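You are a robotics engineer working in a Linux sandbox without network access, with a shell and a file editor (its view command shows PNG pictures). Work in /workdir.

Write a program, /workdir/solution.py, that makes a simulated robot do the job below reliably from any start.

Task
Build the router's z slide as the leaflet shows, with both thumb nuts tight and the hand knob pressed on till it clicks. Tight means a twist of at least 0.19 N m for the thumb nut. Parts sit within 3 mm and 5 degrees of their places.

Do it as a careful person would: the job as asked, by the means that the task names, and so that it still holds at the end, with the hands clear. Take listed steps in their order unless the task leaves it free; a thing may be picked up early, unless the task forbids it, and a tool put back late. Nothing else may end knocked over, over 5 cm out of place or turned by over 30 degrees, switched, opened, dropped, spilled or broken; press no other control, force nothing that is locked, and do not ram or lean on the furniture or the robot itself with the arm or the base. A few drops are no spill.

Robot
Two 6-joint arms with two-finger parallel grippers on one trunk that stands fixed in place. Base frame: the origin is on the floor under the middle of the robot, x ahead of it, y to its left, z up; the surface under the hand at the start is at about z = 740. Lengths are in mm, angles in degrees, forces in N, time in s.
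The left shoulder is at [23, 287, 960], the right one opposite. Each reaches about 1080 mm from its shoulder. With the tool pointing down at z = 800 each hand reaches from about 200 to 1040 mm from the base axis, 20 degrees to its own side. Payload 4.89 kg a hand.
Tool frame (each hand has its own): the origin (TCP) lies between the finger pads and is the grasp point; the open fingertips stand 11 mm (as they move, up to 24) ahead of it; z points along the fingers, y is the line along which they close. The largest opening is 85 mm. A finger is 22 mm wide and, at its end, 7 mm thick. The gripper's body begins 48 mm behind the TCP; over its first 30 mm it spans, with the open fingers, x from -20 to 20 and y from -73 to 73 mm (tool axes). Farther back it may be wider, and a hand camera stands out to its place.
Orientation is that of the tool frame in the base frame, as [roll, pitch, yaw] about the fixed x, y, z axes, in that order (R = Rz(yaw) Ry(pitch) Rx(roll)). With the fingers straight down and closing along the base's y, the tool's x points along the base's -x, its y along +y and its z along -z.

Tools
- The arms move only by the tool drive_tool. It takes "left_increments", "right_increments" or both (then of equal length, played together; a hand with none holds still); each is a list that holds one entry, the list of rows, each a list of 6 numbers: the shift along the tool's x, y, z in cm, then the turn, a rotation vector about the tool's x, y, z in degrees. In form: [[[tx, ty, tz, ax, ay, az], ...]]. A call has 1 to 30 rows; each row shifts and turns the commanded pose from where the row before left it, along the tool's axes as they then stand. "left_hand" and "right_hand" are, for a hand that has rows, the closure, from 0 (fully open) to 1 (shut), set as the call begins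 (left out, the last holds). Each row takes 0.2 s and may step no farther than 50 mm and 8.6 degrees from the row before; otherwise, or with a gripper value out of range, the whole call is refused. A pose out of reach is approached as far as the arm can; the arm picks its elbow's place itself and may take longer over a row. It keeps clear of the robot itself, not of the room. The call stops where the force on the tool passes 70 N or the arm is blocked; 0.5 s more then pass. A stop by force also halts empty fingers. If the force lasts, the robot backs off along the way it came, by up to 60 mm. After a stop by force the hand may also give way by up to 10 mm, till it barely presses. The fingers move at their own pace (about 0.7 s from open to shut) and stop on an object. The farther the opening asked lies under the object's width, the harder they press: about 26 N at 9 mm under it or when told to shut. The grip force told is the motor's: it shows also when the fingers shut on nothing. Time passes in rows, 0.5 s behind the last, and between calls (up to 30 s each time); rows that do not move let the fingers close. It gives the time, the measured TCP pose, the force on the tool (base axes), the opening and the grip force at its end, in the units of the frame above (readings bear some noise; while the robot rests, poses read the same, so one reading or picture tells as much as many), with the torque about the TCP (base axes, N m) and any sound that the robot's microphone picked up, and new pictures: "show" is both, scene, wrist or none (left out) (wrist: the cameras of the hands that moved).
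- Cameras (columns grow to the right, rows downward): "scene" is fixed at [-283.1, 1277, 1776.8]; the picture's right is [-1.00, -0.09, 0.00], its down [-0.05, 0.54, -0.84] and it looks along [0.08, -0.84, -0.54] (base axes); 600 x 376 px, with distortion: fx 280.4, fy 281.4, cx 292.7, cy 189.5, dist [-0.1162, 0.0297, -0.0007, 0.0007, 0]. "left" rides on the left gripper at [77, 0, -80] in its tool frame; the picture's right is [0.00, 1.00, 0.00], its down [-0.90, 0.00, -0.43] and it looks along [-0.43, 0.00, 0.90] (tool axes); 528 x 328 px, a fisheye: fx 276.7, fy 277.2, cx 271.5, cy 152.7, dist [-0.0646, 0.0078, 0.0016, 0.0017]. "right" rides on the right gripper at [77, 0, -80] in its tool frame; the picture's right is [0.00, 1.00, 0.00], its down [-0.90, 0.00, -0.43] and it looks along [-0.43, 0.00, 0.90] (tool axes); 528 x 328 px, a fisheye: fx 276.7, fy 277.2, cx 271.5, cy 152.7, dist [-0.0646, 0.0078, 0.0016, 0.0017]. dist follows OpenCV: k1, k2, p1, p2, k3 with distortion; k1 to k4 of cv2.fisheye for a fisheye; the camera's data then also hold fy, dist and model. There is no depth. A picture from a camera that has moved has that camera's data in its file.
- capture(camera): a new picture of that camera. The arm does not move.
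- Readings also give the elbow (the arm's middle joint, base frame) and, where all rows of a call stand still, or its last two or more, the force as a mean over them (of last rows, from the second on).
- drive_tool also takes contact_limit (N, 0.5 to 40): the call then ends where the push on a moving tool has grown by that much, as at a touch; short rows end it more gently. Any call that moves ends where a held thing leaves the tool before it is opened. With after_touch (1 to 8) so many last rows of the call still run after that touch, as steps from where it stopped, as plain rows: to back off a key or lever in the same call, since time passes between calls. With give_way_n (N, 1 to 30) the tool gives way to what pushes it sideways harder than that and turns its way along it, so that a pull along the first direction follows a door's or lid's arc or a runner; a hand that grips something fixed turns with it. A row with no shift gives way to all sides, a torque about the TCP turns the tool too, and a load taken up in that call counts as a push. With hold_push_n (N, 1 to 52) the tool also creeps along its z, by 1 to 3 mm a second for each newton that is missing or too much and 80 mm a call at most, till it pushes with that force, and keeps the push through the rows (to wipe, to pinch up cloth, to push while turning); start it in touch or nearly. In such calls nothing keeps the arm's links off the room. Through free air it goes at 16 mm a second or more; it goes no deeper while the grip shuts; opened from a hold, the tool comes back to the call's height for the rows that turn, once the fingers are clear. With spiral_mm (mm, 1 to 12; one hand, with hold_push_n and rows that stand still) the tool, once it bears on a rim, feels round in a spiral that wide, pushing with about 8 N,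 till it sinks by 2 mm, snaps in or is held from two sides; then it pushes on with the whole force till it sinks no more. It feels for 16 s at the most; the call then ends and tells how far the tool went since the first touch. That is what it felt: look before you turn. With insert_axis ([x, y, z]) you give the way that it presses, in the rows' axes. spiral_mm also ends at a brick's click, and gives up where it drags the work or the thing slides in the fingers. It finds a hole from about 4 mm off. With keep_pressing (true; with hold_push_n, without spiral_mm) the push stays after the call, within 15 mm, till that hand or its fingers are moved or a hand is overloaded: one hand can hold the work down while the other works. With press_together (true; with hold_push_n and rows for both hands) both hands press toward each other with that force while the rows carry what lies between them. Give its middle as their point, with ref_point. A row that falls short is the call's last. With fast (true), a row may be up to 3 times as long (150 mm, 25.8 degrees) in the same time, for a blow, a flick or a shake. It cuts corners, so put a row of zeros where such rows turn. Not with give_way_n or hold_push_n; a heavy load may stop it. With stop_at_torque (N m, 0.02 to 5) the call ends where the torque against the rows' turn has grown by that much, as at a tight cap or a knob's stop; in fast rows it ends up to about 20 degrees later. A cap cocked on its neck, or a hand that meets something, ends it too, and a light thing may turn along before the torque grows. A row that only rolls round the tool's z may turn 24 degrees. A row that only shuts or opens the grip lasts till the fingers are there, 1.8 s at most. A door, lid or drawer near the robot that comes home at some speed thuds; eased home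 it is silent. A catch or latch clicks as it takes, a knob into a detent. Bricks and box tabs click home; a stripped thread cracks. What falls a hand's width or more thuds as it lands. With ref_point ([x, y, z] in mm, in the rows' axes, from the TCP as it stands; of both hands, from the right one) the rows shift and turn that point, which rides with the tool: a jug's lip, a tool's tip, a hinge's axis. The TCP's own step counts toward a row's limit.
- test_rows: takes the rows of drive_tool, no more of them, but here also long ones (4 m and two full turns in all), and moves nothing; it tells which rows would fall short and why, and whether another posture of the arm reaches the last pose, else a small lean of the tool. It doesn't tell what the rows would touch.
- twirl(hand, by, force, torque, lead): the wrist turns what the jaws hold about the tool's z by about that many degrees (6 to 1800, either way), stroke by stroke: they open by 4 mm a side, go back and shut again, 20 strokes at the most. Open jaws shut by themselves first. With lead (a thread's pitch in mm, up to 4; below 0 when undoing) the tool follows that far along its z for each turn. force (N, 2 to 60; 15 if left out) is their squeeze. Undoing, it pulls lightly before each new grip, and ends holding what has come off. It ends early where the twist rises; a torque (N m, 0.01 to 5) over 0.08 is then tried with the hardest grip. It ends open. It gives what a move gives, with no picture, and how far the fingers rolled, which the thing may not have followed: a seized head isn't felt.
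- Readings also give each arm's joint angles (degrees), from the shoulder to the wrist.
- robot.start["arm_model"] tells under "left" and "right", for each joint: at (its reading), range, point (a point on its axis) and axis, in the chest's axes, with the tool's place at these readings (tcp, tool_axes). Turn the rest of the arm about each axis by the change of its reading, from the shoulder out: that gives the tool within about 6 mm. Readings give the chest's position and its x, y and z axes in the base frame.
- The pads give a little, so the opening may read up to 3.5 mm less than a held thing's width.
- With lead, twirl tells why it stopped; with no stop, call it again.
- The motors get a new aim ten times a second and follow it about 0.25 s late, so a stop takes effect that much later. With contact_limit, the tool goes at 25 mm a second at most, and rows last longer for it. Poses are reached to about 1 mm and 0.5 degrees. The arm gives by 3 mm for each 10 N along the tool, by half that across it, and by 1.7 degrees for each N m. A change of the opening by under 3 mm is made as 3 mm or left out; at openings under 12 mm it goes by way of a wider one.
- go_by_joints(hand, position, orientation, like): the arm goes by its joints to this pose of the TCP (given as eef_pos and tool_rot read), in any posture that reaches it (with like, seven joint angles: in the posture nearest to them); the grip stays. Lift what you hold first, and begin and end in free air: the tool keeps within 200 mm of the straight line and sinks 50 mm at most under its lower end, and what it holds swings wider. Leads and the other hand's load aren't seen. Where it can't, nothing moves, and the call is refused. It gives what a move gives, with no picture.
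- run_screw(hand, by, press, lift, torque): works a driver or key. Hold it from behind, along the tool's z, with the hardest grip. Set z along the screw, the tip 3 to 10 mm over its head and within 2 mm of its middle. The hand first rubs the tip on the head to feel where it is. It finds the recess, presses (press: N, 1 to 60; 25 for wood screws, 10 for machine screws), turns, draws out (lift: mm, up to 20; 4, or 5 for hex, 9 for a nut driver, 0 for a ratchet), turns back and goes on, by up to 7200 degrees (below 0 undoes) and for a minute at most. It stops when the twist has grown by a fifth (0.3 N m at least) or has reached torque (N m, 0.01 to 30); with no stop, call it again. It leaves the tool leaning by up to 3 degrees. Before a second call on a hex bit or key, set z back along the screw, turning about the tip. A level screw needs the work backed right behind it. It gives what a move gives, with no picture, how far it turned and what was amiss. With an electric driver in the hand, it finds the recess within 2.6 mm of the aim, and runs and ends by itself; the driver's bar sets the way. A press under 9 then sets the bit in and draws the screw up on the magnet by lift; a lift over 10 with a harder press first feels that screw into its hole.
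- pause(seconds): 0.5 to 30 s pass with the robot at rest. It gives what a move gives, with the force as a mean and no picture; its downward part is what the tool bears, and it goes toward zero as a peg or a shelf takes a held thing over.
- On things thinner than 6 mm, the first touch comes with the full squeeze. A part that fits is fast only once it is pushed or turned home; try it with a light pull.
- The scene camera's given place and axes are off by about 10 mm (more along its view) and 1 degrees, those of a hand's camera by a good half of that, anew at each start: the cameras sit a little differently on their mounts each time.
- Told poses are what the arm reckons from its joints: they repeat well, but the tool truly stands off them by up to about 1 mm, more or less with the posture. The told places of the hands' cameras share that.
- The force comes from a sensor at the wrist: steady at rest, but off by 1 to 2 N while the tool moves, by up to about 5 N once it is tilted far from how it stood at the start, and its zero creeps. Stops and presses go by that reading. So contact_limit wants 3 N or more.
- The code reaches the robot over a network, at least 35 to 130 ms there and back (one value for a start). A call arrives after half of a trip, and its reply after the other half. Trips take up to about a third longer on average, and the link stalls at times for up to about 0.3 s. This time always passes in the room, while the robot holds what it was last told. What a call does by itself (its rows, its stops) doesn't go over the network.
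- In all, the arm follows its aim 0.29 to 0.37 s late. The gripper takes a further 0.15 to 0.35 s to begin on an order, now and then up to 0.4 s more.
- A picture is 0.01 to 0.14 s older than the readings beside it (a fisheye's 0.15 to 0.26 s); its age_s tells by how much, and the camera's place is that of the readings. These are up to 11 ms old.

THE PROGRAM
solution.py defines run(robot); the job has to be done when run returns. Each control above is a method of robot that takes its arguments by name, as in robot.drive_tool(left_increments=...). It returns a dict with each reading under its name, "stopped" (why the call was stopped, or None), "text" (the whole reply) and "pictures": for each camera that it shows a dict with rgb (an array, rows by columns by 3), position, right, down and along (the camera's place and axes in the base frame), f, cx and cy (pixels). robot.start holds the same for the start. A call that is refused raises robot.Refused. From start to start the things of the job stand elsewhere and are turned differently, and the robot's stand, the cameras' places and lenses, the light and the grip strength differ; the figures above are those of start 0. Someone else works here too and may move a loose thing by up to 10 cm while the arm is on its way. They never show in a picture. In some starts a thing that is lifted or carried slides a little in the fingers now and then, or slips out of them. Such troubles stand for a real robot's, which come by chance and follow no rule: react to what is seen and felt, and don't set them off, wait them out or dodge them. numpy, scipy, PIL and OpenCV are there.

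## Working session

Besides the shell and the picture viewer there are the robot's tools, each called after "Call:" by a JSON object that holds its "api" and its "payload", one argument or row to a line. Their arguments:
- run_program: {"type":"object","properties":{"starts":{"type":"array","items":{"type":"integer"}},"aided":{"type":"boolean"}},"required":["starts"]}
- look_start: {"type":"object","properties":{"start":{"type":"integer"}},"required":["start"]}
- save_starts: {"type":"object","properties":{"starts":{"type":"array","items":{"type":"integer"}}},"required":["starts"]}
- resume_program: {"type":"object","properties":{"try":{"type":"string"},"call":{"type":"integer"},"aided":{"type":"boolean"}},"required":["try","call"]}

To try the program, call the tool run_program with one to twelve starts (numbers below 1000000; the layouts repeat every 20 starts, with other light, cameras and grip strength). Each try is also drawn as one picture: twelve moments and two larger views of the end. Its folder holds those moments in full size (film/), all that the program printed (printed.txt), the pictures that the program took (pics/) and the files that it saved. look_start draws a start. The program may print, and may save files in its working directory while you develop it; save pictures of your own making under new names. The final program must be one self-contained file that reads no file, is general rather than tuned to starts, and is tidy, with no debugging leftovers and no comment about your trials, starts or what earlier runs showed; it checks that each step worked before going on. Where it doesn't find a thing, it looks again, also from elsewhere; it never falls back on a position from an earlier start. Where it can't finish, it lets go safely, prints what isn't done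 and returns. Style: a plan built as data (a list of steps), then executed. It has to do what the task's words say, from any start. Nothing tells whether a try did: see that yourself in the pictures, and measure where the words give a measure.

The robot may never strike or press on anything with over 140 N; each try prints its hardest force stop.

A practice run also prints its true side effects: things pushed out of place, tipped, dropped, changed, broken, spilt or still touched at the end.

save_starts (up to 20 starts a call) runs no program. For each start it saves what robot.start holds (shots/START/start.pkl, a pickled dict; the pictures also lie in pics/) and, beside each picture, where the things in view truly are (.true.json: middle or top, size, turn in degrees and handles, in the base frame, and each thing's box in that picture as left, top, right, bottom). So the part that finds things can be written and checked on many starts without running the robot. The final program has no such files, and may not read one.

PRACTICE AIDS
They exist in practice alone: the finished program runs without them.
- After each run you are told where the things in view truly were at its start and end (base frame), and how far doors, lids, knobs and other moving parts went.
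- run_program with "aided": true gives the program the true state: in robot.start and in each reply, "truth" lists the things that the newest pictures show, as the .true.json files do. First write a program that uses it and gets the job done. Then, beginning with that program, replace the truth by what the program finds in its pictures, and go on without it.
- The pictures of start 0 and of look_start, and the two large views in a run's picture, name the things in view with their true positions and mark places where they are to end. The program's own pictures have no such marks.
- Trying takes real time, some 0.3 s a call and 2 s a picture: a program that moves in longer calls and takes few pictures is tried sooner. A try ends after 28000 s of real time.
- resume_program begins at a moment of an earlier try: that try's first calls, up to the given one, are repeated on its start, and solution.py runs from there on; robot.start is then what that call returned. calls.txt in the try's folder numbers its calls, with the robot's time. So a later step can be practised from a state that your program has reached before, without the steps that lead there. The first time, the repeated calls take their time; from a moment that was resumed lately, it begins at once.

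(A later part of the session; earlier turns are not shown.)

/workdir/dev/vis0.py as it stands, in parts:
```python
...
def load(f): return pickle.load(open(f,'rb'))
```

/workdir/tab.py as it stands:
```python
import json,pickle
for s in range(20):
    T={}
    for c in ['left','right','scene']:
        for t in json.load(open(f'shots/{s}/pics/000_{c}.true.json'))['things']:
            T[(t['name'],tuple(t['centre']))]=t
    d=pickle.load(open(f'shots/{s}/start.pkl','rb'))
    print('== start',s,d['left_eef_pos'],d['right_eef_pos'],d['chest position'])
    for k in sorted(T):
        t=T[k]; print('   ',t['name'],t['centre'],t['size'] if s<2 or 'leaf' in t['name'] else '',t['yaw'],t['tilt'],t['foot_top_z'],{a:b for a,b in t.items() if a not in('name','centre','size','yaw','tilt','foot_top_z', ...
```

View /workdir/v/m0.png

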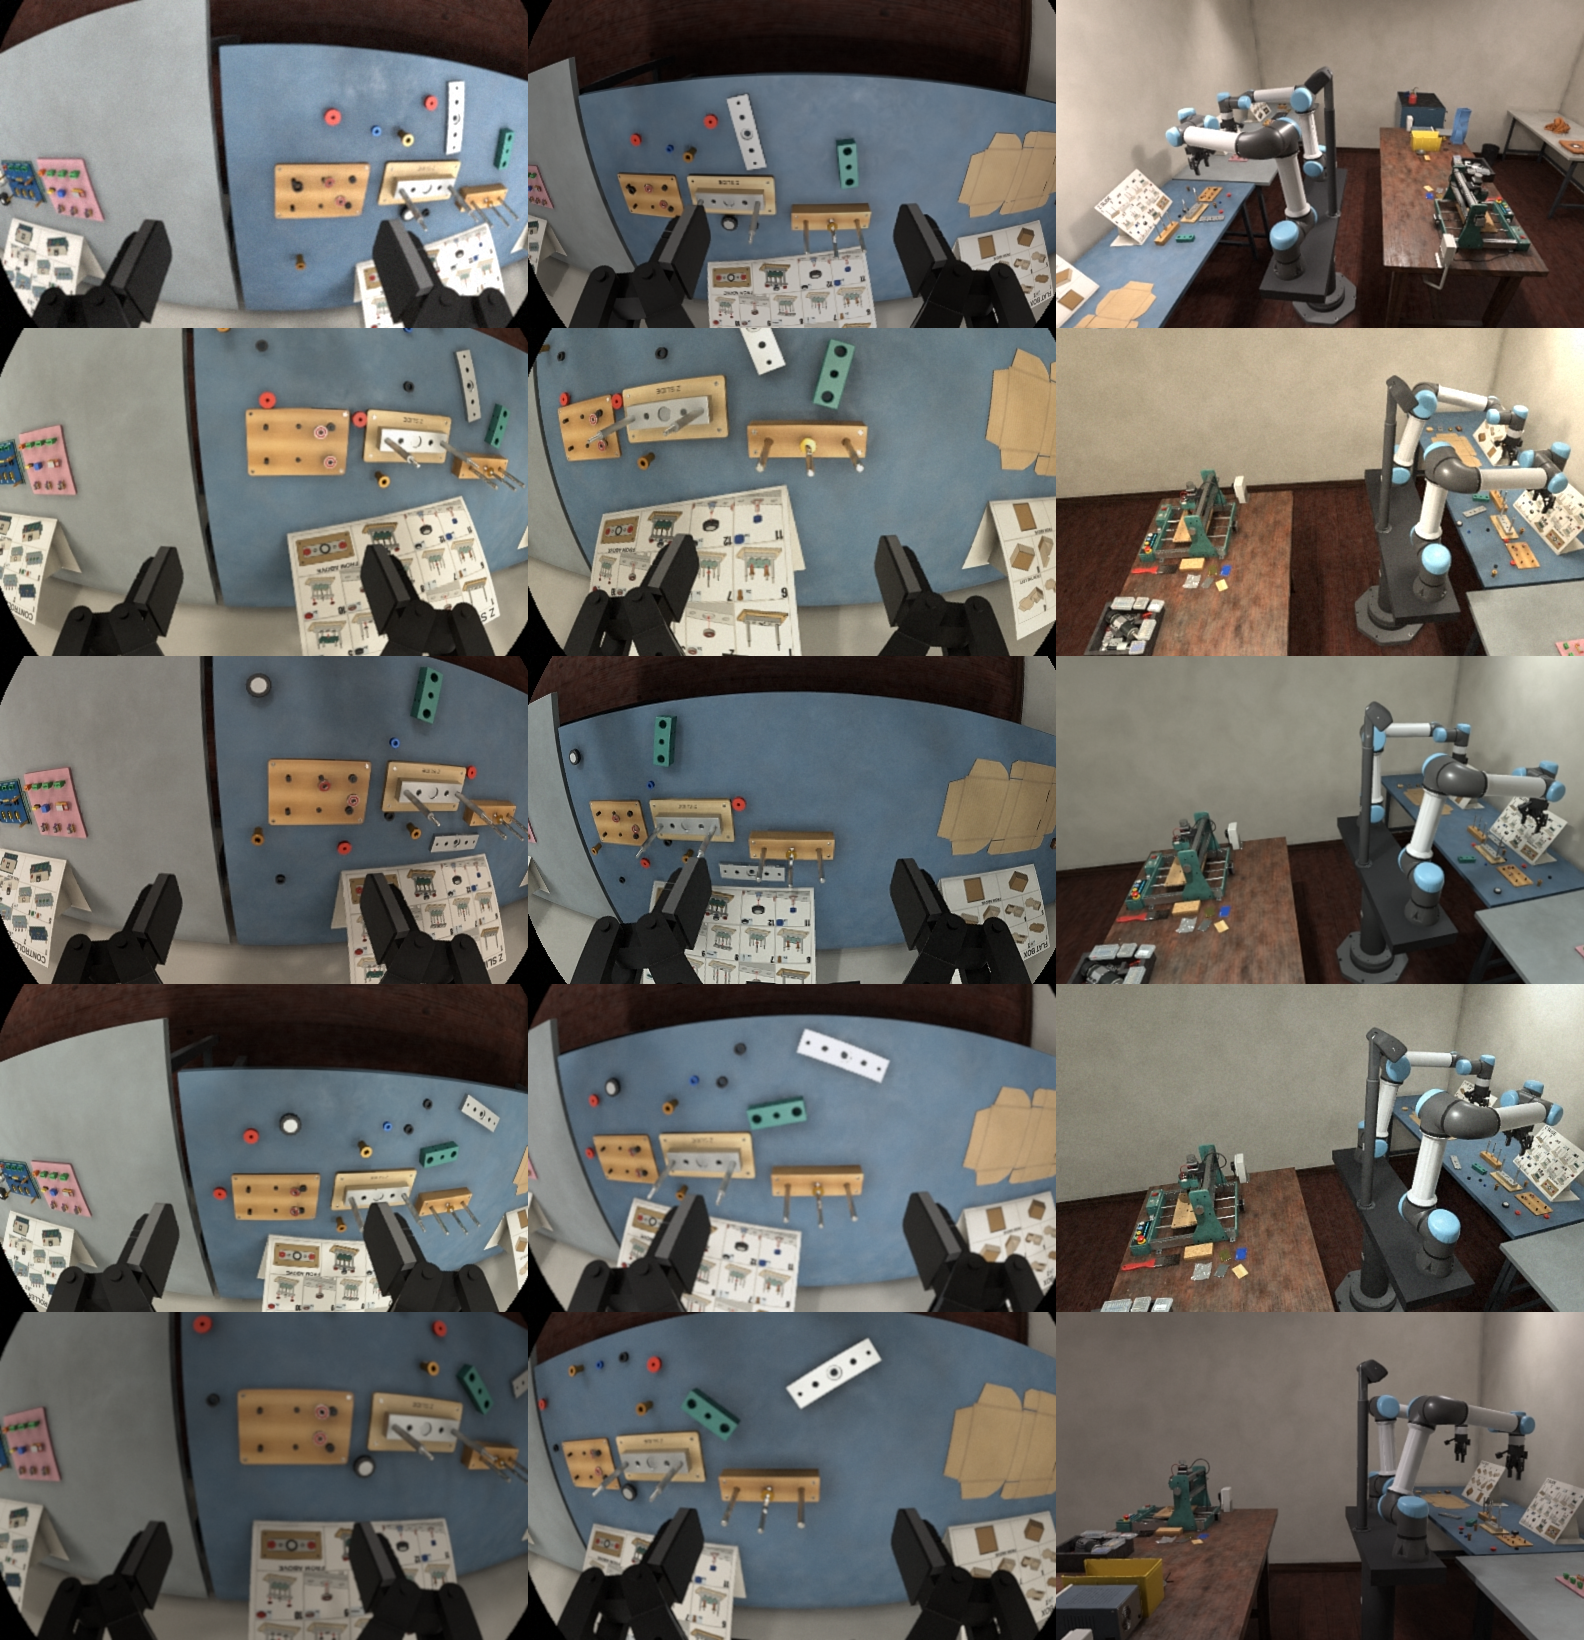

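```bash
cd /workdir && python3 -c "
import pickle,json
for s in (0,7):
    d=pickle.load(open(f'shots/{s}/start.pkl','rb'))
    for side in ('left','right'):
        m=d['arm_model'][side]
        print(side,json.dumps(m))
    print(d['chest position'],d['chest axes'],d['left_eef_pos'],d['left_tool_rot'])
print([k for k in d])
print({k:v for k,v in d['pictures']['left'].items() if k!='rgb'})
import glob
print(open('shots/5/pics/000_right.true.json').read()[:900])
"; python3 tab.py | grep -E "lead screw|leaflet" | awk '{printf "%s ", $0; if (NR%1==0) print ""}' | cut -c1-90; grep -n "pick(\|put(" dev/e2.py dev/e3.py dev/e4.py | cut -c1-190 | head -30
```

```text
left {"at": [15.65, 6.09, 0.0, 83.08, 89.21, 89.99, 15.68], "range": [[-170.0, 170.0], [-95.0, 112.0], [0.0, 0.0], [2.0, 164.0], [-66.0, 273.0], [-170.0, 170.0], [-175.0, 175.0]], "point": [[60.0, 420.0, 0.0], [22.8, 287.1, 0.0], [22.8, 287.1, 0.0], [101.5, 401.1, 422.6], [478.9, 295.3, 428.3], [444.7, 173.0, 428.3], [541.0, 146.0, 328.3]], "axis": [[0.0, 0.0, -1.0], [0.2698, 0.9629, 0.0], [0.0, 0.0, 0.0], [0.2698, 0.9629, 0.0], [-0.2698, -0.9629, 0.0], [0.9629, -0.2698, 0.0007], [-0.0006, 0.0004, 1.0]], "slides": [false, false, false, false, false, false, false], "tcp": [541.1, 146.0, 186.3], "tool_axes": [[-1.0, -0.0004, -0.0006], [-0.0004, 1.0, -0.0004], [0.0006, -0.0004, -1.0]]}
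right {"at": [-2.14, 5.61, 0.0, 89.28, 94.89, 90.0, -2.0], "range": [[-170.0, 170.0], [-95.0, 112.0], [0.0, 0.0], [2.0, 164.0], [-66.0, 273.0], [-170.0, 170.0], [-175.0, 175.0]], "point": [[60.0, -420.0, 0.0], [65.2, -282.1, 0.0], [65.2, -282.1, 0.0], [101.8, -414.6, 423.0], [492.1, -429.1, 389.6], [496.8, -302.2, 389.6], [596.8, -306.0, 289.6]], "axis": [[0.0, 0.0, 1.0], [0.0373, 0.9993, 0.0], [0.0, 0.0, 0.0], [0.0373, 0.9993, 0.0], [-0.0373, -0.9993, 0.0], [-0.9993, 0.0373, 0.0], [0.0, 0.0, -1.0]], "slides": [false, false, false, false, false, false, false], "tcp": [596.8, -306.0, 147.5], "tool_axes": [[-1.0, 0.0024, 0.0], [0.0024, 1.0, 0.0], [0.0, 0.0, -1.0]]}
[0.1, -0.1, 960.0] [[1.0, -0.0002, 0.0], [0.0002, 1.0, 0.0], [0.0, 0.0, 1.0]] [541.3, 146.1, 1146.2] [-180.0, 0.0, -180.0]
left {"at": [0.19, -1.4, 0.0, 101.3, 99.98, 89.92, 0.25], "range": [[-170.0, 170.0], [-95.0, 112.0], [0.0, 0.0], [2.0, 164.0], [-66.0, 273.0], [-170.0, 170.0], [-175.0, 175.0]], "point": [[60.0, 420.0, 0.0], [59.5, 282.0, 0.0], [59.5, 282.0, 0.0], [49.6, 413.0, 424.9], [435.8, 411.7, 357.5], [435.4, 284.7, 357.5], [535.5, 284.3, 257.6]], "axis": [[0.0, 0.0, -1.0], [0.0033, 1.0, 0.0], [0.0, 0.0, 0.0], [0.0033, 1.0, 0.0], [-0.0033, -1.0, 0.0], [1.0, -0.0033, 0.0014], [-0.0014, 0.0013, 1.0]], "slides": [false, false, false, false, false, false, false], "tcp": [535.7, 284.1, 115.6], "tool_axes": [[-1.0, -0.001, -0.0014], [-0.001, 1.0, -0.0013], [0.0014, -0.0013, -1.0]]}
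right {"at": [15.03, 5.61, 0.0, 89.94, 95.59, 89.99, 15.08], "range": [[-170.0, 170.0], [-95.0, 112.0], [0.0, 0.0], [2.0, 164.0], [-66.0, 273.0], [-170.0, 170.0], [-175.0, 175.0]], "point": [[60.0, -420.0, 0.0], [24.2, -286.7, 0.0], [24.2, -286.7, 0.0], [98.3, -402.5, 423.0], [475.1, -301.3, 385.1], [442.2, -178.6, 385.1], [538.8, -152.7, 285.1]], "axis": [[0.0, 0.0, 1.0], [-0.2593, 0.9658, 0.0], [0.0, 0.0, 0.0], [-0.2593, 0.9658, 0.0], [0.2593, -0.9658, 0.0], [-0.9658, -0.2593, -0.0006], [0.0006, 0.0004, -1.0]], "slides": [false, false, false, false, false, false, false], "tcp": [538.9, -152.6, 143.1], "tool_axes": [[-1.0, 0.0009, -0.0006], [0.0009, 1.0, 0.0004], [0.0006, 0.0004, -1.0]]}
[0.1, 0.1, 960.0] [[1.0, -0.0002, 0.0], [0.0002, 1.0, 0.0], [0.0, 0.0, 1.0]] [535.9, 284.0, 1075.7] [-179.9, 0.1, -180.0]
['stopped', 'text', 'clock', 'left_eef_pos', 'left_tool_rot', 'left_wrist_force', 'left_wrist_torque', 'left_grip_width', 'left_grasp_force', 'left_joint angles', 'left_elbow', 'right_eef_pos', 'right_tool_rot', 'right_wrist_force', 'right_wrist_torque', 'right_grip_width', 'right_grasp_force', 'right_joint angles', 'right_elbow', 'chest position', 'chest axes', 'pictures', 'arm_model']
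{'position': array([ 459.7,  285.1, 1155.8]), 'right': array([-1.3e-03,  1.0e+00, -6.0e-04]), 'down': array([0.9029, 0.0016, 0.4298]), 'along': array([ 0.4298,  0.    , -0.9029]), 'f': 276.7, 'cx': 271.5, 'cy': 152.7, 'fy': 277.2, 'dist': array([-0.0646,  0.0078,  0.0016,  0.0017]), 'model': 'fisheye', 'age_s': 0.161}
{"time_s": 0.0, "things": [{"name": "ball bearing", "centre": [730.0, -160.0, 760.0], "size": [22.0, 22.0, 7.0], "yaw": -90.0, "tilt": 0, "foot_top_z": [756.0, 763.0], "box": [395, 126, 407, 139]}, {"name": "guide rod", "centre": [795.0, 270.0, 809.0], "size": [10.0, 10.0, 122.0], "yaw": -90.0, "tilt": 0, "foot_top_z": [748.0, 870.0], "box": [521, 160, 547, 185]}, {"name": "rubber buffer", "centre": [885.0, -75.0, 745.0], "size": [20.0, 20.0, 10.0], "yaw": 5.0, "tilt": 0, "foot_top_z": [740.0, 750.0], "box": [412, 192, 422, 204]}, {"name": "flanged bush", "centre": [632.0, -165.0, 750.0], "size": [22.0, 22.0, 35.0], "yaw": -108.0, "tilt": 83, "foot_top_z": [736.0, 764.0], "box": [391, 67, 414, 89]}, {"name": "ball bearing", "centre": [778.0, -192.0, 752.0], "size": [22.0, 22.0, 7.0], "yaw": -99.0, "tilt": 0, "foot_top_z": [748.0, 755.0], "box": [374, 149, 385, 162]}, {"name": "guide rod"
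    lead screw [845.0, 215.0, 816.0] [22.0, 22.0, 136.0] -90.0 0 [748.0, 884.0]  
    lead screw [645.0, 215.0, 816.0] [22.0, 22.0, 136.0] -90.0 0 [748.0, 884.0]  
    slide leaflet [859.0, -8.0, 873.0] [420.0, 193.0, 265.0] -80.0 0 [740.0, 1005.0]  
    lead screw [745.0, 215.0, 816.0]  -90.0 0 [748.0, 884.0]  
    lead screw [845.0, 265.0, 816.0]  -90.0 0 [748.0, 884.0]  
    lead screw [695.0, 365.0, 816.0]  -90.0 0 [748.0, 884.0]  
    slide leaflet [942.0, 70.0, 873.0] [420.0, 193.0, 265.0] -93.0 0 [740.0, 1005.0]  
    lead screw [795.0, 215.0, 816.0]  -90.0 0 [748.0, 884.0]  
    lead screw [645.0, 315.0, 816.0]  -90.0 0 [748.0, 884.0]  
    slide leaflet [858.0, 195.0, 873.0] [420.0, 193.0, 265.0] -92.0 0 [740.0, 1005.0]  
    lead screw [745.0, 315.0, 816.0]  -90.0 0 [748.0, 884.0]  
    lead screw [795.0, 215.0, 816.0]  -90.0 0 [748.0, 884.0]  
    lead screw [795.0, 315.0, 816.0]  -90.0 0 [748.0, 884.0]  
    lead screw [895.0, 315.0, 816.0]  -90.0 0 [748.0, 884.0]  
    lead screw [795.0, 265.0, 816.0]  -90.0 0 [748.0, 884.0]  
    lead screw [645.0, 215.0, 816.0]  -90.0 0 [748.0, 884.0]  
    lead screw [795.0, 215.0, 816.0]  -90.0 0 [748.0, 884.0]  
    lead screw [745.0, 315.0, 816.0]  -90.0 0 [748.0, 884.0]  
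    slide leaflet [952.0, 215.0, 873.0] [420.0, 193.0, 265.0] -77.0 0 [740.0, 1005.0]  
    lead screw [795.0, 315.0, 816.0]  -90.0 0 [748.0, 884.0]  
    lead screw [745.0, 215.0, 816.0]  -90.0 0 [748.0, 884.0]  
    lead screw [745.0, 265.0, 816.0]  -90.0 0 [748.0, 884.0]  
    lead screw [845.0, 215.0, 816.0]  -90.0 0 [748.0, 884.0]  
    lead screw [795.0, 265.0, 816.0]  -90.0 0 [748.0, 884.0]  
```

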